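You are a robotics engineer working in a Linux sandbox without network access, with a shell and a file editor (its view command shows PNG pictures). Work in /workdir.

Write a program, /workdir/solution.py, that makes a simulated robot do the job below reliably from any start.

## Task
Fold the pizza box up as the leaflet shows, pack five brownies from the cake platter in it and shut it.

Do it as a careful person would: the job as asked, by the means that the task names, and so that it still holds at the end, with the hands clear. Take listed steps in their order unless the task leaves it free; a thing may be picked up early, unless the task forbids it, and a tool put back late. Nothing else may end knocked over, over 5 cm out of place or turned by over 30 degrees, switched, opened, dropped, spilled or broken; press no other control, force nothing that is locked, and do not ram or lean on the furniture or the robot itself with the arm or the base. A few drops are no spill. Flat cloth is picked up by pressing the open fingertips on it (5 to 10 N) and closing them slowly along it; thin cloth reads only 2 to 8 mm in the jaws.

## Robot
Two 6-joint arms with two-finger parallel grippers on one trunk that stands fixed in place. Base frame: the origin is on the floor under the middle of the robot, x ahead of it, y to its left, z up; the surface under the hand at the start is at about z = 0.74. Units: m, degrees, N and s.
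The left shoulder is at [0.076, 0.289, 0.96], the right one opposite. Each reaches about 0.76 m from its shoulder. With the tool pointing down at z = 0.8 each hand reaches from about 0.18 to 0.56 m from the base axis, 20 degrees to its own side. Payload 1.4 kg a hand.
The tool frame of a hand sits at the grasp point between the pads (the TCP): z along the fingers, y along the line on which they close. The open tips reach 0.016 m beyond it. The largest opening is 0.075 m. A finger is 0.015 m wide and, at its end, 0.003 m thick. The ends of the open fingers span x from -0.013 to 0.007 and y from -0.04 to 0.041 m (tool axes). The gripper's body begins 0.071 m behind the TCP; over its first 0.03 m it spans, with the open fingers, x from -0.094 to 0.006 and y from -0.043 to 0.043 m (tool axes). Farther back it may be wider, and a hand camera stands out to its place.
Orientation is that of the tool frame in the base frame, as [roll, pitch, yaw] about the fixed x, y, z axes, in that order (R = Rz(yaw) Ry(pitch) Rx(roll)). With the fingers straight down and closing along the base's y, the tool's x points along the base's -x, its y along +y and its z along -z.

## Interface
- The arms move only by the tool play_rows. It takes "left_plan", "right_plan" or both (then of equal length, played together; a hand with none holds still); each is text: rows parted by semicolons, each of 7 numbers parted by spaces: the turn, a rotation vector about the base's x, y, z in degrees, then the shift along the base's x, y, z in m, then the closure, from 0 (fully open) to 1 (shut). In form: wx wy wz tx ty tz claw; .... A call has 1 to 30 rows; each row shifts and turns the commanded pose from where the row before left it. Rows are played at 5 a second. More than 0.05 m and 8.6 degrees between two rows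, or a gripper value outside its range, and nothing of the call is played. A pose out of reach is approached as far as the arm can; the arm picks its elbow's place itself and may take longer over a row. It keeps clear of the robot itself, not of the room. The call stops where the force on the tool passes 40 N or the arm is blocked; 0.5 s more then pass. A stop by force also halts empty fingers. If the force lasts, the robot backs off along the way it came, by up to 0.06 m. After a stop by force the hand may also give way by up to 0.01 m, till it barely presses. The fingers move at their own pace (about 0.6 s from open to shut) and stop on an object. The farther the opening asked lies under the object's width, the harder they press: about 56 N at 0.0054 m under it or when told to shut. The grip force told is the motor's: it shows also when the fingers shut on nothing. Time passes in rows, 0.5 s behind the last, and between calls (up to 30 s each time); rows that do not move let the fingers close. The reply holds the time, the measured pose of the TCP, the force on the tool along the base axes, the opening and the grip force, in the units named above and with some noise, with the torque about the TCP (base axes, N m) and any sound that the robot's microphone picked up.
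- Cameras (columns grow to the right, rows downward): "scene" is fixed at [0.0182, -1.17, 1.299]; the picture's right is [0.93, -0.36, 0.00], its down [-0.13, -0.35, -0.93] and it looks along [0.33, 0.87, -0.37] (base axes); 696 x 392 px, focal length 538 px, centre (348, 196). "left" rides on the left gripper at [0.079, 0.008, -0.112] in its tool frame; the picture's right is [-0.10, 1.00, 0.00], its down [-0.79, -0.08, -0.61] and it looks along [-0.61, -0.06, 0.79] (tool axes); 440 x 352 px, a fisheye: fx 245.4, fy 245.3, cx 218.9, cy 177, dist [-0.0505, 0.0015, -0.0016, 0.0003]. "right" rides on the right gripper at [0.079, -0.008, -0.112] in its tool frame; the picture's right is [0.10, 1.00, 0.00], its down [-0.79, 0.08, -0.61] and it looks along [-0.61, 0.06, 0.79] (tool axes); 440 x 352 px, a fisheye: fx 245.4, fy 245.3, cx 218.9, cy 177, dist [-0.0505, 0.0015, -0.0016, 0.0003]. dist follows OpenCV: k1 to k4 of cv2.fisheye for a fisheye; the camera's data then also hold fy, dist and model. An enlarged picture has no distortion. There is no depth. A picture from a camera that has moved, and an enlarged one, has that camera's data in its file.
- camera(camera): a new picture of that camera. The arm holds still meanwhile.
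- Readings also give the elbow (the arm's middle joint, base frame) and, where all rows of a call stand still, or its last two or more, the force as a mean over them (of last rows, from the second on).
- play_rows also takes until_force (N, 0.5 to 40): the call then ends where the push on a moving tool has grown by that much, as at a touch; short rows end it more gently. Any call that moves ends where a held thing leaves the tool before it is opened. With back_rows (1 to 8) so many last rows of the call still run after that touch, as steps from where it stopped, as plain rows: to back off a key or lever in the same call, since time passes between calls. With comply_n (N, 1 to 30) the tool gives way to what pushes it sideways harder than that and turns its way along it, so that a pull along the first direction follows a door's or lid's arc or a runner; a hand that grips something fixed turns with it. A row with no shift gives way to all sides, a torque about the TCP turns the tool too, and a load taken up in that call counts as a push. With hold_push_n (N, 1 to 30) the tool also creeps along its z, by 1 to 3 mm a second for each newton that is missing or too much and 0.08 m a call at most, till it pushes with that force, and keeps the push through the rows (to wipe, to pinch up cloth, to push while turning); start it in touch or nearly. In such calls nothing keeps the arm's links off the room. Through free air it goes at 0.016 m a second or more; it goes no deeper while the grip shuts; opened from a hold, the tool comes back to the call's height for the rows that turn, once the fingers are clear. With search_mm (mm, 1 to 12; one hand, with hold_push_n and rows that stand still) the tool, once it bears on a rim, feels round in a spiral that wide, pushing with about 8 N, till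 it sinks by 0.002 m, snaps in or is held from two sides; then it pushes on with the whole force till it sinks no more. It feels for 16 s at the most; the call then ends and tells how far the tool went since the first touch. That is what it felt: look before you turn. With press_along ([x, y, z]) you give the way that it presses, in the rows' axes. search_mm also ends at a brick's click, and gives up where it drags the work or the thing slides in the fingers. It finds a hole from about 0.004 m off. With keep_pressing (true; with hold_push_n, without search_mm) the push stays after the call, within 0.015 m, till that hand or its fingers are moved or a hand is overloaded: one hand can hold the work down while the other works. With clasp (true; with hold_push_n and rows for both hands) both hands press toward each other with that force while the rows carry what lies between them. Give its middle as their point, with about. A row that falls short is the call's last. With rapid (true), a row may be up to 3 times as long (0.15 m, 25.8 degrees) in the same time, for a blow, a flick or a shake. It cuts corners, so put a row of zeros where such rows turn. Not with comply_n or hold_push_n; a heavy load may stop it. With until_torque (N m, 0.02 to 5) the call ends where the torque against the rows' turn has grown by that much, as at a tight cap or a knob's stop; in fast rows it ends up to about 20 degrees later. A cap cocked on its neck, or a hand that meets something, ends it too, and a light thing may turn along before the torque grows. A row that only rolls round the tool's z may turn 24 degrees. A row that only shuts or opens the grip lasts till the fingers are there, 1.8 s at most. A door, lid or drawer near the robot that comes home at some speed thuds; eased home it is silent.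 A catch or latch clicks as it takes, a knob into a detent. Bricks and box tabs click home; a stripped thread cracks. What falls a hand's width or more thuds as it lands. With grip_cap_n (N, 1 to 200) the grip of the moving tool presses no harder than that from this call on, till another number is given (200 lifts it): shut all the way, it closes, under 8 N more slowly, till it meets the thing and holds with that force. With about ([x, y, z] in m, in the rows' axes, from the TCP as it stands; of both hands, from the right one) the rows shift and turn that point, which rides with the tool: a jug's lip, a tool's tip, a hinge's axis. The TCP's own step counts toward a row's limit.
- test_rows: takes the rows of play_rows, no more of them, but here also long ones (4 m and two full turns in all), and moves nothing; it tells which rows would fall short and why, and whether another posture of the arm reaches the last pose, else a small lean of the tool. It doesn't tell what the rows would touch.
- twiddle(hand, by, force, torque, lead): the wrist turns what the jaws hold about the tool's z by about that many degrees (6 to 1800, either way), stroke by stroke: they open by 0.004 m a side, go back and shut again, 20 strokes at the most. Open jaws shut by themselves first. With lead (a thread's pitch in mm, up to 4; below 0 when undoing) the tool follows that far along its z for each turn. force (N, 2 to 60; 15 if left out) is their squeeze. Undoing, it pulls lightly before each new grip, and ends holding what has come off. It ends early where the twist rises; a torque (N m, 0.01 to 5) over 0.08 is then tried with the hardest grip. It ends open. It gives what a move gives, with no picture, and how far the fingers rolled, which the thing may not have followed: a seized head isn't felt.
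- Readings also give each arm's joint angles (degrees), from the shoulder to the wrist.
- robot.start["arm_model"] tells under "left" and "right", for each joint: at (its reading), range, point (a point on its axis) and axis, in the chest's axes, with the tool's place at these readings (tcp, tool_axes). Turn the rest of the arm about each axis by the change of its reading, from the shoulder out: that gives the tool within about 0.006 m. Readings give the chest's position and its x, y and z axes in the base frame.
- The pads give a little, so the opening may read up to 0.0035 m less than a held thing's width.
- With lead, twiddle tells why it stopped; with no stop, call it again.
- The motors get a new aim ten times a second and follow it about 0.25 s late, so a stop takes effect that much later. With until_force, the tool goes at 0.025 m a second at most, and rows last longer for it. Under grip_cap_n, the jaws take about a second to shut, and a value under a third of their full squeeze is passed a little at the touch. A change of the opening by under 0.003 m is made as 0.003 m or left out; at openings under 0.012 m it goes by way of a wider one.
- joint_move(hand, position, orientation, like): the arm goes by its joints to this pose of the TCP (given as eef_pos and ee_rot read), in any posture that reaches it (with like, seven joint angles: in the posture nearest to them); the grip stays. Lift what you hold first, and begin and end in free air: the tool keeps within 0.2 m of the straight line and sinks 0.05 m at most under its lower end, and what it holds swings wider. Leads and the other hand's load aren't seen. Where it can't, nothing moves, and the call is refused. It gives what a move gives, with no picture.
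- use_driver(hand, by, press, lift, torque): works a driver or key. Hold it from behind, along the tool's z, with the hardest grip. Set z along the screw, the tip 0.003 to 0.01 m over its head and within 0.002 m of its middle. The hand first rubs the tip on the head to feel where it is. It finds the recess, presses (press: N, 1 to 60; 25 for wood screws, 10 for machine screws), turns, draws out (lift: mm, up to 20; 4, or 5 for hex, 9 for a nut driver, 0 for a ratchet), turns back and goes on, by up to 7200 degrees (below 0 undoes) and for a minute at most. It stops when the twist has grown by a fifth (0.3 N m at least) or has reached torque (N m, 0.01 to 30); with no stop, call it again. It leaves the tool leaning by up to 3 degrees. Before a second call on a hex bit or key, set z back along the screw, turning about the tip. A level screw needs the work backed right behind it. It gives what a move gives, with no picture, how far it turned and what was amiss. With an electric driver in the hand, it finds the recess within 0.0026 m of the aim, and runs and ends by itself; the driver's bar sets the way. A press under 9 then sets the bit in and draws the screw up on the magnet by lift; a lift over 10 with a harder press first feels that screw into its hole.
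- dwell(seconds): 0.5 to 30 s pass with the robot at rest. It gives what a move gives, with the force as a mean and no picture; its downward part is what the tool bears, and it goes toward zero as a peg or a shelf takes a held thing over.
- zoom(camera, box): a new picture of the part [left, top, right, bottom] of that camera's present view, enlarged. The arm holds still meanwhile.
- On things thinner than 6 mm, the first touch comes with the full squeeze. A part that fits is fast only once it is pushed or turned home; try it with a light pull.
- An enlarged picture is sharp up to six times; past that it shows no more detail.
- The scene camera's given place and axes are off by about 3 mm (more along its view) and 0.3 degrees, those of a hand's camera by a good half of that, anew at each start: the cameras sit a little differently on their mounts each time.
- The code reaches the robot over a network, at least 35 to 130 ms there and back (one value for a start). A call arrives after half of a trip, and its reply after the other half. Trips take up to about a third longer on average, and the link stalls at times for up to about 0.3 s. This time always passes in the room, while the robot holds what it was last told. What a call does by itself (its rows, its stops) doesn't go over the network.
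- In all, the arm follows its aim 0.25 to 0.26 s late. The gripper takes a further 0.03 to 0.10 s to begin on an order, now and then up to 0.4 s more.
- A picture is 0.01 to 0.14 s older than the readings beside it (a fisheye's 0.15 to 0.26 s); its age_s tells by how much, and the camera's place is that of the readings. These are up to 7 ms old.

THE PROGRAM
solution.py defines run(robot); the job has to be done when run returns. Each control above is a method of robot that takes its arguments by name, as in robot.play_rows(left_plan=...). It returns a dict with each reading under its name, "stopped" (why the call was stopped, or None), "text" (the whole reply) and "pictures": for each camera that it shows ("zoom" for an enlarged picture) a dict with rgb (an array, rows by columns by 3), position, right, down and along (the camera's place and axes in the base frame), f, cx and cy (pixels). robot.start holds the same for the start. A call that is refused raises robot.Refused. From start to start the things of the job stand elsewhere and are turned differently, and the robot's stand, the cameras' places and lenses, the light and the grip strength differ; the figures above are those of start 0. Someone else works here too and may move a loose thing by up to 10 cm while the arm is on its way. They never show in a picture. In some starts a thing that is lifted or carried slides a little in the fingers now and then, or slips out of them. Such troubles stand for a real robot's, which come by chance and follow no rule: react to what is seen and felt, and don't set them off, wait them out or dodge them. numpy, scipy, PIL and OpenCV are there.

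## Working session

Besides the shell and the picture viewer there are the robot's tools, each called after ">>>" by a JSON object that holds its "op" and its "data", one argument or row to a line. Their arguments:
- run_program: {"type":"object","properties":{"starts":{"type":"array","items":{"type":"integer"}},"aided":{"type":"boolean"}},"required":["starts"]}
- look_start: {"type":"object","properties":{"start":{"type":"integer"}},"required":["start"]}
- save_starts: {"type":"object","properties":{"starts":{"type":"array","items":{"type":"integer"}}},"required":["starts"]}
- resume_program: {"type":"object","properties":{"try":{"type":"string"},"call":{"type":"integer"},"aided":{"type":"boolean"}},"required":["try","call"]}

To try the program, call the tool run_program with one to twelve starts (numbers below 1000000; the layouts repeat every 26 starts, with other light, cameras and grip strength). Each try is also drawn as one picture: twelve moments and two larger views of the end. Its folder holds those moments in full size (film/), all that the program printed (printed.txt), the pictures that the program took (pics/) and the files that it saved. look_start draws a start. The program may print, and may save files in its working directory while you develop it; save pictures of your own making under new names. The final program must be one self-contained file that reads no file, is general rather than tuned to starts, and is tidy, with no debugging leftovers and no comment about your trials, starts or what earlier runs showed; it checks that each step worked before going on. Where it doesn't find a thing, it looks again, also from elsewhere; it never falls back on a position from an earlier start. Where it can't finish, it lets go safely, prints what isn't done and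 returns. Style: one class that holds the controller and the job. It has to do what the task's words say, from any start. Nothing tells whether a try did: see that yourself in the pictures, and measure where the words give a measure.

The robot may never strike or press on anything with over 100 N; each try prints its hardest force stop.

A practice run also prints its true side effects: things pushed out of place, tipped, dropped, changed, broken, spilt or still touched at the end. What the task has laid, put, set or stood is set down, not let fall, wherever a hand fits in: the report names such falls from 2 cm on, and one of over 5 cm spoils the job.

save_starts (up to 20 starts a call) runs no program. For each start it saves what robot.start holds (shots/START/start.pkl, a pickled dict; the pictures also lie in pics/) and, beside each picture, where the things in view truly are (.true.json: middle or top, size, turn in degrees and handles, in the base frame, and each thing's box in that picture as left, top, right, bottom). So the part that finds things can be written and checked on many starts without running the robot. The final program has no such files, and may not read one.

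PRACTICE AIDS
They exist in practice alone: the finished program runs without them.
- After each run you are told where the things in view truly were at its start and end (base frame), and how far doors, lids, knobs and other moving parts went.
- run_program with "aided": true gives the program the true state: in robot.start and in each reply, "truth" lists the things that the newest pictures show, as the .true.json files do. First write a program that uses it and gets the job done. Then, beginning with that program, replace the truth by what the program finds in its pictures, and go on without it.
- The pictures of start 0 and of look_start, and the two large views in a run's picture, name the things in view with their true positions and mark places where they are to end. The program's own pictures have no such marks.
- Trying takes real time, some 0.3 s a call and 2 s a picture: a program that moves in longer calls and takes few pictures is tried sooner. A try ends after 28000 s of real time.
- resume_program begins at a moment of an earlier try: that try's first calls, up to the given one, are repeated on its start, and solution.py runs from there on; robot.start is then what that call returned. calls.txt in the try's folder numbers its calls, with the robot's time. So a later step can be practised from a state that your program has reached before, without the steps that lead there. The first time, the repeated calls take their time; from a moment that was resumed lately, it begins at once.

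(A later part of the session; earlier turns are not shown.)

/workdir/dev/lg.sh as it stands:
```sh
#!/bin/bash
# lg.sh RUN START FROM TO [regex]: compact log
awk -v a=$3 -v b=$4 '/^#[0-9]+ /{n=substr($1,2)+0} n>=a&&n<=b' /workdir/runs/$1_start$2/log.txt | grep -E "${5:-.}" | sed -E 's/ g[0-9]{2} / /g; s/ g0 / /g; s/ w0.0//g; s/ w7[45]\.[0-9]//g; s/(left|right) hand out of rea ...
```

View /workdir/runs/096_start71/film.png

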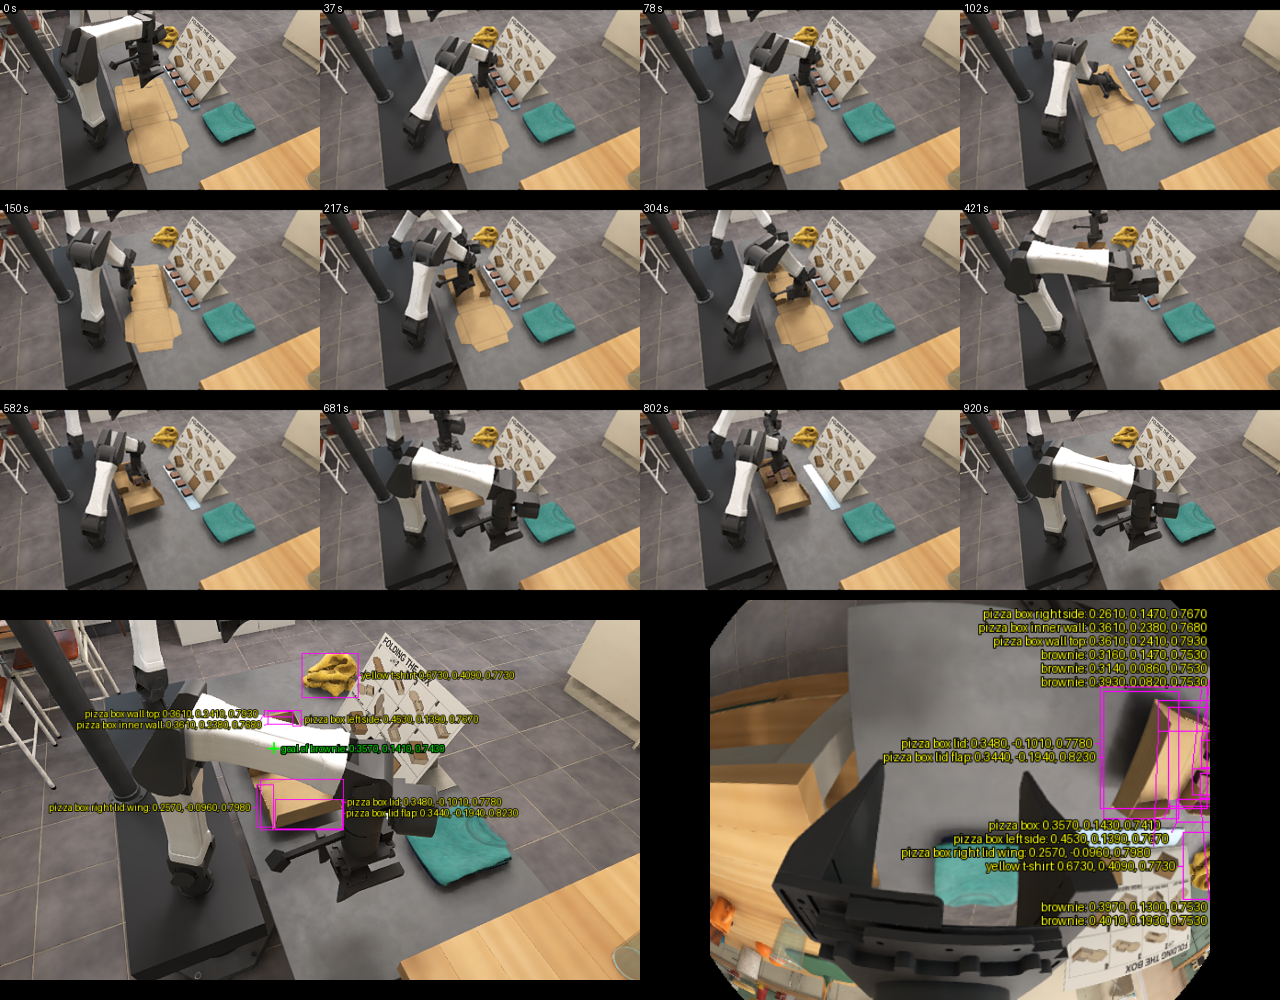

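```bash
cd /workdir; W=170 dev/lg.sh 096 68 423 440 | head -30; echo; cat src/h_pack.py
```

```text
#423 place |l 39,43,86 w61.5 F-1,-0,-1 
#424 look_in |l -0,-4,194 F0,-1,0 
#425 look_in SEE l ok 0.99 125 est 299,120,0.3 FW~93(90)±1 WT~82(87)±3 IW~94(92)±4 BW~36(22)±3 L~2(3)±4 FL~75(76)±10 fS~90(90)±1 fFE~87(90)±3 fBE~93(99)±4 fW~92(92)±5 nS~
MARK stage7 #425 WT=87 IW=92 nBE=90 FW=90 BW=22 fFE=90 nS=91 nW=92 nFE=90 fS=90 FL=76 L=3 fBE=99 fW=92
#426 take_box |l -16,98,101 w29.9 F-1,-1,0 
#427 take_box SEE l ok 0.73 129 est 297,121,0.5 FW~93(90)±1 WT~82(87)±3 IW~94(92)±4 BW~34(22)±2 L~1(3)±3 FL~75(76)±10 fS~89(90)±1 fFE~87(90)±3 fBE~93(99)±4 fW~92(92)±5 nS
#428 take_box |l -16,97,65 w29.9 F0,-1,0 
#429 take_box |l -16,97,28 w29.9 F1,1,0 
#430 take_box B302,115,0.0 IW=93 |l -15,96,27 w9.2 F1,-1,2 
#431 slide B356,143,-2.0 |l 38,126,27 w9.2 F-3,-0,-2 
#432 hold_stil B355,143,-1.0 |l -13,97,27 w9.2 F2,-2,13 
#433 lower_lid |r 2,-344,259 F0,-1,0 
#434 lower_lid FL=84 L=2 |r -7,-289,107 F-1,-0,1 
#435 lower_lid FL=82 |r -5,-290,106 F-0,0,0 
#436 lower_lid FL=80 |r -1,-291,106 F0,0,1 
#437 lower_lid |r -1,-80,191 F2,2,-1 
#438 leave_box WT=85 |l -17,95,74 w30.3 F1,0,-1 
#439 lower_lid |l -0,112,27 F-1,1,-0 
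#440 lower_lid |l -1,104,26 F1,1,1 


    # ------------------------------------------------------------ packing the brownies

    # Two columns of slots: X, the Y where a brownie comes down, and the Y that it is then moved up to.
    SLOTS = [(x, *ys) for ys in ((-0.045, -0.059), (0.012, -0.009), (0.055, 0.041)) for x in (0.04, -0.04)]
    GENTLE = 2.8                                           # the force that holds a brownie without a dent

    def easiest(self, choices, clear=True, least=-np.inf):
        """The choice whose waypoints are best within reach and clear of the box, or None if none scores the least."""
        rim, best = self.obstacles(), (least, None)
        for choice in sorted(choices, key=lambda choice: choice.cost):
            if 12 - choice.cost > best[0]:
                ways = stack(choice.phases())
                margin = min(self.margin(choice.hand, ways).min(), self.leeway(ways, rim).min() if clear else np.inf)
                best = max(best, (min(margin, 12, 3 * margin) - choice.cost, choice), key=lambda entry: entry[0])
        return best[1]

    @staticmethod
    def astride(spot, heading, pitch, short, width, up=0.0):
        """The jaws are astride of a brownie that stands on spot, their tips so far short of its middle."""
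        tool = attitude(heading, pitch)
        tip = spot + (up + 0.001 + 0.007 * sin(pitch)) * Z - short * turn(Z, heading)[:, 0]
        return Way(tip - tool @ TIP, tool, width, np.zeros(6))

    def pick_ways(self, heading, pitch, short, spot):
        """Waypoints to look at a brownie from higher up and from close by, to stand astride of it and to lift it."""
        at = partial(self.astride, spot, heading, pitch, short)
        return [self.astride(spot, heading, pitch, short + 0.06 * sin(pitch) ** 2, 0.07, 0.11), at(0.07, 0.04), at(0.07), at(0.047, 0.032)]

    def place_ways(self, heading, pitch, short, slot):
        """Waypoints to bring a brownie over a slot, down, up to its neighbour and to let go."""
        origin, axes = self.box_frame()
        down, home = (origin + axes @ vec(slot[0], y, CARD) for y in slot[1:])
        return [self.astride(spot, heading + np.degrees(self.state[BOX][2]), pitch, short, width, up) for spot, width, up in (
            (down, 0.047, 0.085), (down, 0.047, 0.005), (home, 0.047, 0.004), (home, 0.047, 0.001), (home, 0.062, 0.001))]

    def spot_brownie(self, hand, near, reach):
        """Look for the brownie that is nearest to a spot: its spot and yaw, and how its spot shifts with its height."""
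        picture = self.snap(hand)
        found = self.find_brownies(hand, picture, near[2] - TABLE, near[:2], vec(reach, reach))
        found = found[(found[:, 3] > 0.6) & (self.is_inside(found) == self.is_inside(near[None]))]
        if not len(found):
            return None
        x, y, yaw, _ = found[np.linalg.norm(found[:, :2] - near[:2], axis=1).argmin()]
        ray = self.eye(hand, picture, self.state)[0] - vec(x, y, near[2] + BROWNIE[2])
        return vec(x, y, near[2]), yaw, ray / ray[2]

    def pick(self, spot, yaw):
        """Lift the brownie that is near a spot. Tells which hand holds it and how, or None."""
        for _ in range(3):
            turns = (0,) if spot[0] > self.platter_edge else (0, 90, -90)
            choice = self.easiest([
                Choice(0.12 * pitch + 0.4 * abs(skew) + 500 * short + 0.01 * abs(quarter), hand,
                       partial(self.pick_ways, yaw + quarter + skew, pitch, short, spot))
                for hand, quarter, skew, pitch, short in product(HANDS, turns, (0, 7, -7, 14, -14), range(8, 57, 6), (0, 0.009))], least=-30)
            if not choice:
                return None
            hand, grip = choice.hand, choice.phases.args[:3]
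            self.park(OTHER[hand])
            self.glide(hand, choice.phases()[0], 0.01)
            first = self.spot_brownie(hand, spot, 0.12)
            if not first:
                return None
            planned, (spot, yaw, slope) = vec(*spot[:2], yaw / 400), first
            if np.abs(planned - [*spot[:2], yaw / 400]).max() > 0.03:
                continue
            self.settle({hand: self.pick_ways(*grip, spot)[1:2]}, 0.004)
            second = self.spot_brownie(hand, spot, 0.04)
            if not second:
                continue
            parallax = second[2] - slope                   # the two views differ if the hand's height is not as reckoned
            rise = np.clip(parallax @ (spot - second[0]) / (parallax @ parallax + 0.1), -0.008, 0.008)
            if np.linalg.norm(spot - second[0] - rise * parallax) > 0.014:
                continue
            spot = second[0] + second[2] * [rise, rise, np.clip(rise, -0.004, 0.002)]
            _, close, around, up = self.pick_ways(*grip, spot)
            self.settle({hand: [close]}, 0.003)
            self.move({hand: [around]}, step=0.015, still=1)
            self.set_jaws(hand, 0, self.GENTLE)
            if self.width(hand) > 0.0455:                  # they have stalled by rubbing on the platter
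                self.set_jaws(hand, 0, self.GENTLE + 1)
            if self.holds(hand):
                self.settle({hand: [gripping(up)]}, 0.008, step=0.02)
                if self.holds(hand):
                    return hand, *grip[1:]
            self.set_jaws(hand, around.width, self.GENTLE)
            self.move({hand: [lifted(around, 0.075)]}, grip_cap_n=200)
        return None

    def set_jaws(self, hand, width, cap):
        """Tell the jaws an opening in one go: part of the way shut, they would squeeze a soft thing too hard."""
        self.move({hand: [self.aim[hand]._replace(width=width)] * 2}, step=1, still=2, grip_cap_n=cap)

    def holds(self, hand):
        return 0.034 < self.width(hand) < 0.053

    def carry_ways(self, start, above, share, height):
        """Waypoints to carry a brownie at some height to beside the box, with this share of the hand's turn, and then
        over the wall to a waypoint."""
        origin, axes = self.box_frame()
        along = (above.tcp + above.tool @ TIP - origin) @ axes[:, 1]
        beside = self.way(vec(0.16, along, height), axes.T @ between(start, above, share).tool, above.width)
        begin, over = (lifted(way, max((to.tcp + to.tool @ TIP - way.tcp - way.tool @ TIP)[2], 0))
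                       for way, to in ((start, beside), (beside, above)))
        return [between(*ends, part) for ends in ((begin, beside), (over, above)) for part in np.linspace(0, 1, 5)]

    def carry(self, hand, above):
        """Take the brownie that a hand holds to a waypoint over the box. It stays low till it is beside the box."""
        start = self.aim[hand]._replace(width=above.width)
        if self.in_box(hand, TIP)[0][0] > 0.15:
            ways = self.easiest([Choice(100 * height - share, hand, partial(self.carry_ways, start, above, share, height))
                                 for share, height in product(np.linspace(0, 1, 5), (0.045, 0.065, 0.09, 0.12, 0.16))]).phases()
            self.move({hand: [gripping(ways[0]), gripping(ways[4])]})
            over = ways[5]
        else:
            over = self.over_the_box(hand, above)[0]
        if self.holds(hand):
            self.settle({hand: [gripping(over)]}, 0.01, step=0.025)
            self.settle({hand: [gripping(above)]}, 0.005)

    def place(self, hand, picked, short, slot):
        """Set the brownie that a hand holds, picked at some pitch, down in a slot."""
        choice = self.easiest([Choice(0.2 * abs(pitch - picked) + 0.1 * pitch, hand, partial(self.place_ways, heading, pitch, short, slot))
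                               for heading, pitch in product((90, -90), range(0, 46, 5))])
        above, down, *home, released = choice.phases()
        self.carry(hand, above)
        if self.holds(hand):
            self.move({hand: [gripping(down)]}, step=0.02, still=1)
            self.move({hand: [gripping(way) for way in home]}, step=0.01, still=1)
        self.set_jaws(hand, released.width, self.GENTLE)
        self.move({hand: [lifted(self.aim[hand], 0.08)]}, grip_cap_n=200)
        self.disturb(0.002, 0.5)

    def on_floor(self, brownies):
        """Where brownies (rows that begin with x, y) are in the box frame."""
        origin, axes = self.box_frame()
        return (brownies[:, :2] - origin[:2]) @ axes[:2, :2]

    def is_inside(self, brownies):
        return np.abs(self.on_floor(brownies)).max(1) < 0.09

    def is_packed(self, brownies):
        """Which brownies lie in one of the box's columns, clear of where the lid's wings and flap go."""
        across, along = self.on_floor(brownies).T
        return (np.abs(np.abs(across) - 0.04) < 0.02) & (np.abs(along + 0.01) < 0.067)

    def look_in(self, hand):
        """The brownies that are seen in the box."""
        choice = self.easiest([Choice(0.1 * pitch + 2 * np.linalg.norm(rotvec_of(attitude(heading) @ self.aim[hand].tool.T)), hand,
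                                      lambda tool=attitude(heading, pitch): [self.way(NONE, tool, OPEN, 0.21 * Z)])
                               for heading, pitch in product((90, 45, 0, -45, -90), (0, 10, 20, 30))])
        self.glide(hand, choice.phases()[0])
        found = self.find_brownies(hand, self.look(hand), CARD, self.state[BOX][:2], vec(0.11, 0.11))
        return found[self.is_inside(found)]

    def note_brownies(self, hand, picture):
        """Add the brownies that a picture shows outside the box to those that are known."""
        for brownie in self.find_brownies(hand, self.without_gripper(hand, picture), PLATTER, vec(0.48, 0), vec(0.3, 0.42)):
            if brownie[3] > 0.6 and not self.is_inside(brownie[None])[0]:
                self.loose = [known for known in self.loose if np.linalg.norm(known[:2] - brownie[:2]) > 0.042] + [brownie]

    def seek_brownies(self):
        """Look over the platter and the table with both hands."""
        self.loose = []
        for hand in HANDS:
            self.park(OTHER[hand])
            for x, pitch in ((min(self.platter_edge - 0.17, 0.48), 35), (0.33, 0)):
                self.overhead(hand, x, 0.1, 0.24, -10, pitch)
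                self.note_brownies(hand, self.snap(hand))

    def pack(self):
        """Bring brownies into the box till five are seen in it."""
        inside, self.loose = np.zeros((0, 4)), []
        for _ in range(12):
            taken = self.on_floor(inside[self.is_packed(inside)])
            free = [slot for slot in self.SLOTS if np.all(np.any(np.abs(taken - slot[:2]) > (0.062, 0.046), 1))]
            astray = inside[~self.is_packed(inside)]
            if not self.loose and not len(astray):
                self.seek_brownies()
            self.loose.sort(key=lambda brownie: -brownie[1])
            if not free or not (self.loose or len(astray)):
                break
            x, y, yaw, _ = astray[0] if len(astray) else self.loose.pop()
            held = self.pick(vec(x, y, TABLE + (PLATTER if x > self.platter_edge else 0.002)), yaw)
            if held:
                self.place(*held, free[0])
            inside = self.look_in(held[0] if held else 'left' if y > 0 else 'right')
            if len(inside) >= 5 and self.is_packed(inside).all():
                return
        if len(inside) < 5:
            raise GiveUp('only %d brownies are in the box' % len(inside))
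```

```bash
cd /workdir; W=150 dev/lg.sh 096 64 298 445 | cut -c1-130 | head -150
```

```text
#298 press_wal B322,122,3.0 WT=88 |l -4,103,87 F-1,1,-1 
MARK stage6 #298 WT=88 IW=91 FW=89 nBE=96 BW=20 nFE=90 nW=92 L=2 fFE=90 nS=90 FL=78 fS=91 fW=95 fBE=98
#299 overhead |l 50,-24,219 F-0,1,-0 
#301 overhead |l 30,-22,229 F-2,1,-1 
#303 park |l 8,324,227 F2,0,0 
#304 overhead |r 48,-225,229 F2,1,1 
#306 overhead |r 26,-226,221 F-1,-0,-1 
#308 pick |r 209,-250,95 w71.2 F-2,-0,-1 stopped in row 8 (right hand): the arm was blocked; the commanded pose is now the measure
#309 pick |r 235,-242,127 w71.2 F-1,-1,-1 
#310 pick |r 233,-241,123 w71.2 F1,1,0 
#312 pick |r 243,-240,58 w71.2 F-0,0,0 
#313 pick |r 239,-240,46 w71.2 F-2,-1,-0 
#314 pick |r 240,-242,51 w71.2 F-2,-0,-2 
#316 pick |r 240,-239,45 w71.2 F-2,-1,-0 
#317 pick |r 244,-240,10 w71.2 F1,-0,1 
#318 set_jaws |r 241,-240,6 w43.6 g2 F-2,0,1 
#319 pick |r 240,-243,32 w44.0 g2 F0,0,-1 
#320 carry B304,123,3.0 L=1 |r 141,-76,28 w43.6 g3 F-4,-6,4 ow 8 (right hand): the arm was blocked (hand on something outside); th
#321 carry B301,122,3.0 |r 134,-80,22 w43.6 g2 F-1,-1,3 ol passed its limit at 40 N (the readings are from after the stop); the co
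#322 carry B287,120,2.0 BW=19 |r 115,-91,21 w40.8 g5 F-1,0,1 ol passed its limit at 40 N (the readings are from after the stop); t
#323 carry |r 107,-96,14 w36.0 g1 F-3,-4,-1 ol passed its limit at 40 N (the readings are from after the stop); the commanded pose
MISS r 101
#324 carry |r 45,-45,90 w36.8 g6 F1,3,-0 
#325 place |r 54,-27,38 w38.0 g4 F0,-1,6 
#326 place |r 48,-40,22 w37.6 g4 F-0,0,4 
#327 set_jaws |r 42,-52,13 w61.6 F-1,0,1 
#328 place |r 41,-58,84 w61.6 F-0,-1,0 
#329 look_in |r 1,-33,192 F-1,-1,-1 
#330 look_in SEE r ok 0.87 160 anew est 270,120,0.2 FW~92(89)±1 WT~83(88)±4 IW~91(91)±5 BW~27(19)±5 FL~75(78)±8 fS~92(91)±1 fFE~84
#331 park |r 31,-569,228 F1,-1,1 
#332 pick |l 49,-14,118 w68.8 F0,0,1 
#334 park |l 30,329,220 F-1,-0,0 
#335 pick |r 85,-55,101 w72.0 F2,3,0 
#336 pick |r 88,-53,120 w72.0 F1,1,0 
#338 park |r 29,-566,231 F0,-1,1 
#339 look_in |l 4,-2,193 F1,-1,-0 
#340 look_in SEE l ok 0.87 254 est 268,119,-0.0 FW~92(89)±1 WT~81(88)±4 IW~91(91)±5 BW~19(19)±2 FL~76(78)±2 fS~90(91)±1 fFE~86(90)
#341 pick |l 54,-31,117 w70.4 F-0,-1,0 
#343 pick |l 76,-33,50 w70.4 F-1,-1,1 
#345 pick |l 72,-33,43 w70.4 F-1,0,-0 
#346 pick B288,120,2.0 |l 74,-35,8 w70.0 F-2,1,4 
#347 set_jaws B289,119,2.0 |l 76,-36,8 w41.2 g5 F-1,1,3 
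#348 pick |l 72,-34,34 w41.2 g5 F0,0,-1 
#349 carry |l 71,-34,156 w41.2 g5 F-0,-0,-1 
#350 carry |l 39,-35,92 w41.2 g5 F-2,0,-0 
#351 place |l 38,-36,13 w41.2 g5 F-1,-0,-0 
#352 place |l 36,-46,8 w41.2 g5 F-1,1,2 
#353 set_jaws |l 36,-46,7 w62.4 F-1,0,1 
#354 place |l 41,-48,89 w62.4 F0,0,-1 
#355 look_in |l 0,0,194 w73.2 F-1,2,-1 
#356 look_in SEE l ok 1.00 139 est 269,119,-0.4 FW~93(89)±1 WT~80(88)±5 IW~96(91)±3 BW~20(19)±2 FL~76(78)±3 fS~90(91)±1 fFE~86(90)
#357 park |l 31,336,228 w73.2 F-0,-0,-2 
#358 pick |r 260,-158,122 w68.8 F2,1,-1 
#360 pick |r 270,-152,63 w68.8 F0,-1,1 
#361 pick |r 268,-154,49 w68.8 F-2,-1,0 
#363 pick |r 269,-155,44 w68.8 F-1,-1,-1 
#364 pick |r 271,-154,45 w68.8 F-2,-1,-0 
#365 pick |r 274,-154,14 w68.8 F0,1,0 
#366 set_jaws |r 272,-155,10 w42.0 g3 F-1,-0,0 
#367 pick |r 271,-156,34 w42.0 g3 F-0,-0,-1 
#368 carry |r 157,-48,47 w42.0 g3 F-2,-3,-0 
#369 carry |r 159,-46,92 w42.0 g3 F1,-0,-1 
#370 carry |r -38,-49,93 w42.0 g3 F1,1,-1 
#371 place |r -42,-46,15 w42.0 g3 F0,1,-0 
#372 place |r -42,-56,11 w42.0 g3 F-0,0,1 
#373 set_jaws |r -42,-58,9 w62.0 F0,0,-1 
#374 place |r -42,-58,92 w62.0 F0,-0,-1 
#375 look_in |r -1,-32,194 F-1,-3,-1 
#376 look_in SEE r ok 0.81 163 est 269,117,-0.2 FW~90(89)±1 WT~77(88)±5 IW~97(91)±3 BW~20(19)±3 FL~76(78)±3 fS~90(91)±1 fFE~84(90)
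#377 park |r 30,-563,228 F0,-0,1 
#378 pick |l 261,-84,131 w70.4 F-0,-0,1 
#380 pick |l 272,-76,53 w70.4 F-1,0,1 
#382 pick |l 271,-72,45 w70.4 F-2,1,0 
#383 pick |l 271,-72,43 w70.4 F-1,1,1 
#384 pick |l 273,-73,43 w70.4 F-1,0,-1 
#385 pick |l 273,-73,9 w70.4 F-1,1,2 
#386 set_jaws |l 274,-72,9 w42.4 g2 F-2,1,2 
#387 pick |l 270,-70,33 w42.4 g3 F0,0,-0 
#388 pick |l 272,-74,38 w42.4 g2 F-0,1,-1 
#389 carry |l 158,13,40 w42.4 g2 F1,0,-2 
#390 carry |l 156,13,86 w42.4 g2 F-0,0,-1 
#391 carry |l -39,11,89 w42.4 g3 F2,-0,-0 
#392 place |l -40,12,9 w42.4 g2 F0,0,-0 
#393 place |l -41,-7,7 w42.4 g3 F-1,2,5 
#394 set_jaws B290,119,2.0 |l -49,-7,8 w62.0 F-2,1,10 
#395 place |l -42,-9,83 w62.4 F0,0,-1 
#396 look_in |l -1,-3,191 w73.6 F-0,-0,-0 
#397 look_in SEE l ok 0.97 115 est 269,118,-0.4 FW~91(89)±1 WT~76(88)±5 IW~97(91)±4 BW~20(19)±3 FL~76(78)±3 fS~90(91)±1 fFE~84(90)
#398 pick |l 262,-8,118 w70.4 F3,-1,0 
#400 pick |l 272,4,50 w70.4 F0,-0,1 
#402 pick |l 274,4,47 w70.4 F1,-0,1 
#403 pick |l 275,5,51 w70.4 F1,0,1 
#404 pick |l 273,2,9 w70.4 F-1,-1,1 
#405 set_jaws |l 274,3,8 w43.2 g3 F0,-0,1 
#406 pick |l 272,3,31 w43.2 g3 F1,0,-1 
#407 pick |l 276,3,46 w43.2 g2 F2,-1,-1 
#408 carry |l 160,10,45 w43.2 g2 F0,0,-0 
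#409 carry |l 158,11,89 w43.2 g2 F0,0,-1 
#410 carry |l 41,10,92 w43.2 g2 F1,-1,-1 
#411 place |l 39,12,12 w43.2 g2 F0,0,-0 
#412 place |l 38,-7,8 w43.2 g2 F-1,0,1 
#413 set_jaws |l 38,-8,8 w62.0 F-1,0,1 
#414 place |l 41,-10,86 w62.0 F-0,0,-1 
#415 look_in |l -0,-2,195 F0,1,-0 
#416 look_in SEE l ok 0.94 135 est 270,119,-0.4 FW~92(89)±1 WT~82(88)±3 IW~97(91)±4 BW~21(19)±3 FL~76(78)±4 fS~91(91)±1 fFE~84(90)
#417 pick |l 265,68,127 w72.0 F1,-0,1 
#419 pick |l 275,81,50 w72.0 F-2,0,0 
#421 pick |l 282,80,49 w72.0 F-0,1,0 
#422 pick |l 281,80,46 w72.0 F2,-1,-0 
#423 pick |l 281,81,12 w72.0 F1,1,-0 
#424 set_jaws |l 281,80,10 w41.2 g4 F0,0,2 
#425 pick |l 275,81,38 w41.2 g4 F-0,-0,-1 
#426 carry |l 161,54,45 w41.2 g4 F1,0,-1 
#427 carry |l 158,55,89 w41.2 g4 F1,-0,-1 
#428 carry |l 40,54,90 w41.2 g3 F1,-0,-0 
#429 place |l 39,54,12 w41.2 g3 F-1,-1,1 
#430 place |l 39,43,8 w41.2 g3 F-0,-0,1 
#431 set_jaws |l 37,44,6 w62.4 F-1,0,0 
#432 place |l 41,40,86 w62.4 F0,-1,-1 
#433 look_in |l -1,-1,192 w73.6 F-1,0,-1 
#434 look_in SEE l ok 0.98 121 est 270,119,-0.4 FW~93(89)±1 WT~81(88)±3 IW~97(91)±4 BW~21(19)±3 FL~76(78)±4 fS~91(91)±1 fFE~84(90)
#435 overhead |l 81,-20,230 w73.6 F1,-0,0 
#437 overhead |l 61,-19,226 w73.6 F-2,1,-1 
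#439 park |l 31,329,227 w73.6 F-0,1,0 
#440 overhead |r 82,-216,234 F1,0,0 
#442 overhead |r 58,-219,222 F-1,-2,-1 
GIVEUP only 4 brownies are in the box
MARK stop #443 WT=88 IW=91 FW=89 nBE=96 BW=19 nFE=90 nW=92 fFE=90 nS=90 FL=78 fS=91 fW=95 fBE=98
#444 retire |l 31,330,226 w73.6 F1,0,0 |r 58,-218,222 F-1,-1,-0 
#445 park |r 37,-565,228 F1,-1,0 
MARK end #445 WT=88 IW=91 FW=89 nBE=96 BW=19 nFE=90 nW=92 fFE=90 nS=90 FL=78 fS=91 fW=95 fBE=98
```

```bash
cd /workdir; cat /tmp/tr.py; python3 /tmp/tr.py 096 64 304 326 | cut -c1-420; cat src/c_move.py
```

```text
import sys,pickle,numpy as np
np.set_printoptions(precision=3,suppress=True,linewidth=200)
T=pickle.load(open('/workdir/runs/%s_start%s/trace.pkl'%tuple(sys.argv[1:3]),'rb'))
a,b=map(int,sys.argv[3:5])
for n,name,k,r in T:
    if a<=n<=b:
        s=''
        for h in ('left','right'):
            p=k.get(h+'_plan')
            if p:
                R=np.array([x.split() for x in p.split(';')],float)
                s+=' %s %d rows sum %s pos %s rot %s q %s'%(h[0],len(R),R[:,:6].sum(0),np.array(r[h+'_eef_pos']),np.array(r[h+'_ee_rot']).round(),np.array(r[h+'_joint angles']).round())
        print(n,name,s,{x:y for x,y in k.items() if 'plan' not in x},r.get('stopped'))
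        if len(sys.argv)>5: print(r['text'][:int(sys.argv[5])])
304 play_rows  r 9 rows sum [ 14.021 -35.789  14.381   0.023   0.399   0.027] pos [ 0.362 -0.065  1.014] rot [ 173.   45. -175.] q [ 44.  -4.   0. 110.  33. 110.  28.] {'rapid': True} None
305 camera  {'camera': 'right'} None
306 play_rows  r 5 rows sum [-10.002  34.892   2.64   -0.005  -0.003  -0.03 ] pos [ 0.353 -0.068  0.984] rot [ 178.   10. -170.] q [37. 23.  0. 76. 72. 93. 26.] {'rapid': True} None
307 camera  {'camera': 'right'} None
308 play_rows  r 8 rows sum [  1.579 -15.734 -11.1     0.203  -0.018  -0.087] pos [ 0.542 -0.088  0.867] rot [179.  21. 180.] q [24. 54.  0. 52. 55. 97. 23.] {'rapid': True} stopped in row 8 (right hand): the arm was blocked; the commanded pose is now the measured one
309 play_rows  r 3 rows sum [ 2.16  -5.31  -1.     0.018  0.004  0.035] pos [ 0.565 -0.08   0.904] rot [176.  27. 178.] q [24. 52.  0. 47. 54. 98. 23.] {} None
310 play_rows  r 3 rows sum [-0.6    2.925  0.573 -0.009  0.001 -0.017] pos [ 0.561 -0.081  0.899] rot [176.  26. 178.] q [24. 53.  0. 47. 55. 97. 23.] {} None
311 camera  {'camera': 'right'} None
312 play_rows  r 5 rows sum [-0.276  0.06   0.223  0.015  0.002 -0.073] pos [ 0.574 -0.078  0.834] rot [176.  26. 178.] q [24. 58.  0. 52. 44. 97. 23.] {} None
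313 play_rows  r 3 rows sum [-0.388  0.787 -0.11  -0.003  0.003 -0.007] pos [ 0.571 -0.077  0.821] rot [177.  25. 179.] q [24. 60.  0. 52. 44. 98. 23.] {} None
314 play_rows  r 3 rows sum [ 0.074 -1.254 -0.599  0.005 -0.004  0.014] pos [ 0.572 -0.079  0.827] rot [177.  25. 178.] q [24. 59.  0. 52. 45. 98. 23.] {} None
315 camera  {'camera': 'right'} None
316 play_rows  r 3 rows sum [ 0.018  1.042  1.162 -0.005  0.004 -0.015] pos [ 0.572 -0.077  0.821] rot [177.  25. 179.] q [24. 60.  0. 52. 44. 97. 23.] {} None
317 play_rows  r 5 rows sum [-0.006  0.015 -0.424  0.002 -0.004 -0.04 ] pos [ 0.575 -0.078  0.785] rot [177.  25. 179.] q [24. 62.  0. 55. 38. 97. 23.] {} None
318 play_rows  r 5 rows sum [0. 0. 0. 0. 0. 0.] pos [ 0.573 -0.078  0.782] rot [177.  25. 179.] q [24. 62.  0. 56. 38. 97. 23.] {'grip_cap_n': 2.8} None
319 play_rows  r 4 rows sum [ 0.55  -1.255  0.     0.004  0.002  0.047] pos [ 0.571 -0.081  0.807] rot [177.  24. 179.] q [24. 61.  0. 53. 43. 97. 23.] {} None
320 play_rows  r 8 rows sum [-1.351  2.059 22.878 -0.113  0.198 -0.007] pos [0.458 0.098 0.8  ] rot [ 180.   20. -159.] q [46. 72.  0. 32. 57. 98. 23.] {} stopped in row 8 (right hand): the arm was blocked (hand on something outside); the commanded pose is now the measured one
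321 play_rows  r 5 rows sum [ 3.206 -2.039  1.873 -0.003  0.015  0.066] pos [0.449 0.092 0.792] rot [-180.   18. -159.] q [46. 71.  0. 36. 57. 98. 24.] {} stopped in row 2 (right hand): the force on the tool passed its limit at 40 N (the readings are from after the stop); the commanded pose is now the measured one
322 play_rows  r 5 rows sum [ 4.493 -3.683  2.147  0.005  0.021  0.074] pos [0.431 0.08  0.787] rot [-178.   14. -157.] q [46. 71.  0. 35. 62. 97. 23.] {} stopped in row 4 (right hand): the force on the tool passed its limit at 40 N (the readings are from after the stop); the commanded pose is now the measured one
323 play_rows  r 5 rows sum [ 7.957 -8.361  0.831  0.026  0.034  0.08 ] pos [0.425 0.077 0.779] rot [-177.   12. -157.] q [46. 72.  0. 35. 62. 98. 23.] {} stopped in row 4 (right hand): the force on the tool passed its limit at 40 N (the readings are from after the stop); the commanded pose is now the measured one
324 play_rows  r 13 rows sum [ 2.683 -7.107 68.534 -0.08   0.046  0.086] pos [0.354 0.122 0.862] rot [-172.   18.  -88.] q [ 57.  49.   0.  62.  50.  86. -34.] {} None
325 play_rows  r 6 rows sum [-1.068  0.103 -0.302 -0.002  0.    -0.09 ] pos [0.361 0.141 0.812] rot [-169.   22.  -86.] q [ 57.  52.   0.  69.  35.  87. -34.] {} None
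326 play_rows  r 5 rows sum [ 0.151  0.285  0.047  0.005 -0.017 -0.004] pos [0.357 0.127 0.796] rot [-170.   22.  -86.] q [ 56.  51.   0.  75.  30.  86. -34.] {} None

    def snap(self, hand):
        """A picture from a hand's camera, without its colour cast: the gripper's body, at the bottom, is grey."""
        picture = self.robot.camera(camera=hand)['pictures'][hand]
        grey = picture['rgb'][300:, 170:280].mean((0, 1))
        gain = self.gain.setdefault(hand, grey.mean() / grey)
        return {**picture, 'rgb': np.clip(picture['rgb'] * gain, 0, 255).astype(np.uint8)}

    def balance(self, hand, picture):
        """Set the colours of a hand's camera so that the flat blank has the usual colour of card."""
        view = self.from_above(hand, picture, CARD, self.state[BOX][:2] - (0.09, 0.25), (36, 70), 0.005)
        _, warmth, light = colour_planes(view)
        card = view[(warmth > 0.17) & (light > 2 * DARK)]
        if len(card) > 300:
            self.gain[hand] *= CARD_COLOUR / np.median(card, 0)

    def overhead(self, hand, x, y, height, yaw, pitch):
        """Take a hand to a view of the table; y and yaw are given as for the left hand."""
        self.glide(hand, Way(vec(x, y * SIDE[hand], TABLE + height), attitude(yaw * SIDE[hand], pitch), OPEN, np.zeros(6)))

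    def look(self, hand):
        """Find the box from where the hand is, or else from farther off."""
        for view in (None, (0.28, 0.1, 0.22, 0, -6), (0.3, 0.25, 0.23, -40, -3), (0.3, 0, 0.2, -20, 0), (0.4, 0.2, 0.2, -70, 0)):
            if view:
                self.let_go()
                self.overhead(hand, *view)
            picture = self.snap(hand)
            if self.observe(hand, picture):
                return picture
        raise GiveUp('the box is not to be seen')

    # ------------------------------------------------------------ what the arms can reach

    def way(self, point, tool, width, tip=TIP, force=NONE, at=None):
        """A waypoint, given in the box frame: the tool's point tip is there, and pushes with force (or at does)."""
        origin, axes = self.box_frame()
        tool = axes @ tool
        arm, force = np.broadcast_arrays(tool @ (tip if at is None else at), force @ axes.T)
        return Way(origin + point @ axes.T - tool @ tip, tool, width, np.concatenate([force, cross(arm, force)], -1))

    def carried(self, way, place):
        """The waypoint as it would be if the box stood at this place (x, y, yaw)."""
        swing = spin((place[..., 2:] - self.state[BOX][2]) * Z)
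        return Way(place * [1, 1, 0] + TABLE * Z + apply(swing, way.tcp - self.box_frame()[0]), swing @ way.tool, way.width,
                   np.concatenate([apply(swing, way.wrench[..., :3]), apply(swing, way.wrench[..., 3:])], -1))

    def motor_angles(self, hand, way):
        """The joints' readings at a waypoint, how far the command must lie beyond them, and the reach to spare."""
        errors = self.state[ARM[hand]]
        q, spare = inverse(self.root[hand] + errors[12:15], way.tcp, way.tool)
        jacobian, weight = forward(self.root[hand], q)[2:4]
        give = apply(undo(jacobian), way.wrench) / STIFFNESS
        strain = np.linalg.norm(apply(jacobian[..., :3, :], give), axis=-1)
        give = give * (MOST_STRAIN / np.maximum(strain, MOST_STRAIN))[..., None]
        return q - errors[:6] - errors[6:12] * weight + FLEX * give, give, np.minimum(spare - 0.004, 0.4 * (0.125 - strain))

    def margin(self, hand, way):
        """How far a waypoint is within the arm's limits, in degrees of its joints or in mm."""
        q, give, spare = self.motor_angles(hand, way)
        tcp, tool, *_, forearm = forward(self.root[hand], q + give)
        hull = tcp[..., None, :] + HULL @ undo(tool)
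        ledge = (outside(hull, *LEDGE) - LEDGE_GAP - 0.012 * (np.abs(hull[..., 1]) > 0.22)).min(-1)
        ledge = np.minimum(ledge, outside(hull - self.root[hand], *COLUMN).min(-1) - LEDGE_GAP)
        for points, gap in ((hull, 0.046), (forearm, 0.09)):
            ledge = np.minimum(ledge, np.linalg.norm(points[..., :2] - POLE, axis=-1).min(-1) - gap)
        joints = [np.minimum(a - JOINT_RANGE[:, 0], JOINT_RANGE[:, 1] - a).min(-1) for a in (q, q + give)]
        elbow = np.minimum(q, q + give)[..., 2] - ELBOW_BEND - np.radians(8)
        return np.minimum(1000 * np.minimum(spare, ledge - self.shy[hand]), np.degrees(np.min([elbow, *joints], 0)))

    def leeway(self, way, points):
        """The gap in mm between a hand at a waypoint and points that are given in the box frame."""
        origin, axes = self.box_frame()
        local = (origin + np.r_[points, [-Z]] @ axes.T - way.tcp[..., None, :]) @ way.tool
        body = np.minimum(outside(local, vec(-0.044, 0, -0.13), vec(0.05, 0.06, 0.07)),
                          outside(local, vec(0.05, 0, -0.125), vec(0.05, 0.02, 0.025)))
        local[..., 1] = np.abs(np.abs(local[..., 1]) - np.asarray(way.width)[..., None] / 2)
        normals, distances = finger_faces(0)
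        return 1000 * np.minimum((local @ normals.T - distances).max(-1), body).min(-1)

    # ------------------------------------------------------------ moving the arms

    def rebase(self, hand, width, stopped=False):
        """Take the arm's present pose as the start of its next move. After a stop the robot does so, too."""
        q = inverse(self.root[hand], *self.read_pose(hand))[0]
        lag = 0 * q if stopped else inverse(self.root[hand], *self.command[hand])[0] - q
        self.lag[hand] = np.clip(lag, -2.5 * FRICTION_LAG, 2.5 * FRICTION_LAG)
        self.joints[hand], self.command[hand] = q, forward(self.root[hand], q + self.lag[hand])[:2]
        self.aim[hand] = Way(*self.true_pose(hand), width, np.zeros(6))

    def row_count(self, hand, way, step, by_joints):
        ends = sum(self.motor_angles(hand, stack([self.aim[hand], way]))[:2])
        tcp, tool = forward(self.root[hand], ends)[:2]
        swing = np.abs(ends[1] - ends[0]).max() / 0.23 if by_joints else np.linalg.norm(rotvec_of(tool[1] @ tool[0].T)) / 0.115
        return int(max(np.linalg.norm(tcp[1] - tcp[0]) / step, abs(way.width - self.aim[hand].width) / step, swing)) + 1

    def row(self, hand, way, share, by_joints):
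        """The row that goes on to this share of the leg to a waypoint. It allows for the joints' give and friction."""
        partway = between(self.aim[hand], way, share)
        if by_joints:
            first, last = sum(self.motor_angles(hand, stack([self.aim[hand], way]))[:2])
            q, give = first + (last - first) * (1 - np.cos(np.pi * share) + 2 * share) / 4, 0
        else:
            q, give, _ = self.motor_angles(hand, partway)
        lag, change = self.lag[hand], q - self.joints[hand]
        most = np.maximum(FRICTION_LAG, np.abs(lag) - 0.2 * np.abs(change))
        self.lag[hand] = np.clip(lag + 6 * change, -np.where(lag < 0, most, FRICTION_LAG), np.where(lag > 0, most, FRICTION_LAG))
        (from_tcp, from_tool), (tcp, tool) = self.command[hand], forward(self.root[hand], q + give + self.lag[hand])[:2]
        self.joints[hand], self.command[hand] = q, (tcp, tool)
        return np.r_[np.degrees(rotvec_of(tool @ from_tool.T)), tcp - from_tcp, np.clip(1 - partway.width / OPEN, 0, 1)]

    def move(self, plans, step=0.035, still=0, by_joints=False, **options):
        """Play each hand's waypoints, in step with the other's. Tells whether they were played to their end."""
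        rows, legs = [], []
        last = max(map(len, plans.values())) - 1
        for leg in range(last + 1):
            ends = {hand: ways[min(leg, len(ways) - 1)] for hand, ways in plans.items()}
            count = max(self.row_count(hand, end, step, by_joints) for hand, end in ends.items())
            easing = [count - 0.25] * bool(still and leg == last)
            for share in np.r_[1:count, easing, count] / count:
                row = np.array([self.row(hand, end, share, by_joints) for hand, end in ends.items()])
                size = max(np.linalg.norm(row[:, :3], axis=1).max() / 8.5, np.linalg.norm(row[:, 3:6], axis=1).max() / 0.049)
                parts = int(size / (3 if by_joints else 1)) + 1
                rows += [row / ([parts] * 6 + [1])] * parts
                legs += [leg] * parts
            self.aim.update(ends)
        rows = np.array(rows + [rows[-1] * ([0] * 6 + [1])] * still)
        if still:                                          # the fingers answer sooner than the arm
            rows[1:, :, 6] = rows[:-1, :, 6].copy()
        for first in range(0, len(rows), 30):
            texts = {hand + '_plan': ';'.join(' '.join('%.5f' % value for value in row) for row in rows[first:first + 30, number])
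                     for number, hand in enumerate(plans)}
            self.reading = self.robot.play_rows(**texts, **options, **({'rapid': True} if by_joints else {}))
            self.clicks += self.reading['text'].count('click')
            stopped, short = self.reading['stopped'], re.search(r'out of reach[^(]*\(row (\d+)', self.reading['text'])
            if stopped:
                self.recover(plans)
                slipped = re.search(r'row (\d+).*held thing left', stopped)
                leg = legs[min(first + int(slipped.group(1)), len(legs)) - 1] if slipped else None
                return bool(slipped) and self.move({hand: ways[min(leg, len(ways) - 1):] for hand, ways in plans.items()},
                                                   step, still, by_joints, **options)
            if short:
                for number, hand in enumerate(plans):
                    self.take_back(hand, rows[first + int(short.group(1)) - 1:, number])
                return False
        return True

    def take_back(self, hand, rows):
        """Strike from the record of a hand's command the rows that were not played: all but a part of the first."""
        told = re.search(hand + r' hand out of reach(.*?)short by ([\d.]+) m and ([\d.]+) deg', self.reading['text'])
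        lacking = np.hypot(float(told.group(2)), 0.002 * float(told.group(3))) if told else 0
        rows[0] *= lacking / max(np.linalg.norm(rows[0, :6] * np.repeat([0.002, 1], 3)), lacking, 1e-6)
        self.shy[hand] = min(self.shy[hand] + 0.001 * bool(told and 'meet the robot' in told.group(1)), 0.006)
        (tcp, tool), held = self.command[hand], self.aim[hand]
        for row in rows[::-1]:
            tcp, tool = tcp - row[3:6], spin(-np.radians(row[:3])) @ tool
        self.rebase(hand, held.width)
        self.command[hand], self.aim[hand] = (tcp, tool), self.aim[hand]._replace(wrench=held.wrench)

    def recover(self, moved):
        """After a stop, go on from where the arms are, and press on the box again."""
        for hand in HANDS:
            held = self.aim[hand]
            self.rebase(hand, held.width, stopped=True)
            if hand in self.bracing and hand not in moved:
                self.move({hand: [held._replace(tcp=self.aim[hand].tcp)]})

    def miss(self, hand, way):
        return np.linalg.norm(self.aim[hand].tcp - way.tcp)

    def settle(self, plans, tolerance=0.002, **options):
        """Move through free air, and correct the last pose till it is met. Tells whether it nearly is."""
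        for _ in range(3):
            if self.move(plans, still=1, **options):
                for hand, ways in plans.items():
                    self.rebase(hand, ways[-1].width)
            miss = max(self.miss(hand, ways[-1]) for hand, ways in plans.items())
            if miss < tolerance:
                break
            plans, options = {hand: ways[-1:] for hand, ways in plans.items()}, {}
        return miss < max(tolerance, 0.005)

    def glide(self, hand, way, tolerance=0.02):
        """Travel to a waypoint in free air, over the top of the box. The other hand is parked first, if it is idle."""
        if OTHER[hand] not in self.bracing and not (self.holding and hand == 'right'):
            self.park(OTHER[hand])
        return self.settle({hand: self.over_the_box(hand, way)}, tolerance, step=0.06, by_joints=True)

    def over_the_box(self, hand, way):
        height = TABLE + max(0.045 + self.rim()[:, 2].max(), 0.075)
        return [lifted(end, max(height - end.tcp[2], 0)) for end in (self.aim[hand], way) if end.tcp[2] < height - 0.01] + [way]

    def park(self, hand):
        spot = Way(vec(0.3, 0.45 * SIDE[hand], TABLE + 0.24), attitude(), OPEN, np.zeros(6))
        if np.linalg.norm(self.aim[hand].tcp - spot.tcp) > 0.03:
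            self.settle({hand: self.over_the_box(hand, spot)}, 0.03, step=0.06, by_joints=True)
```

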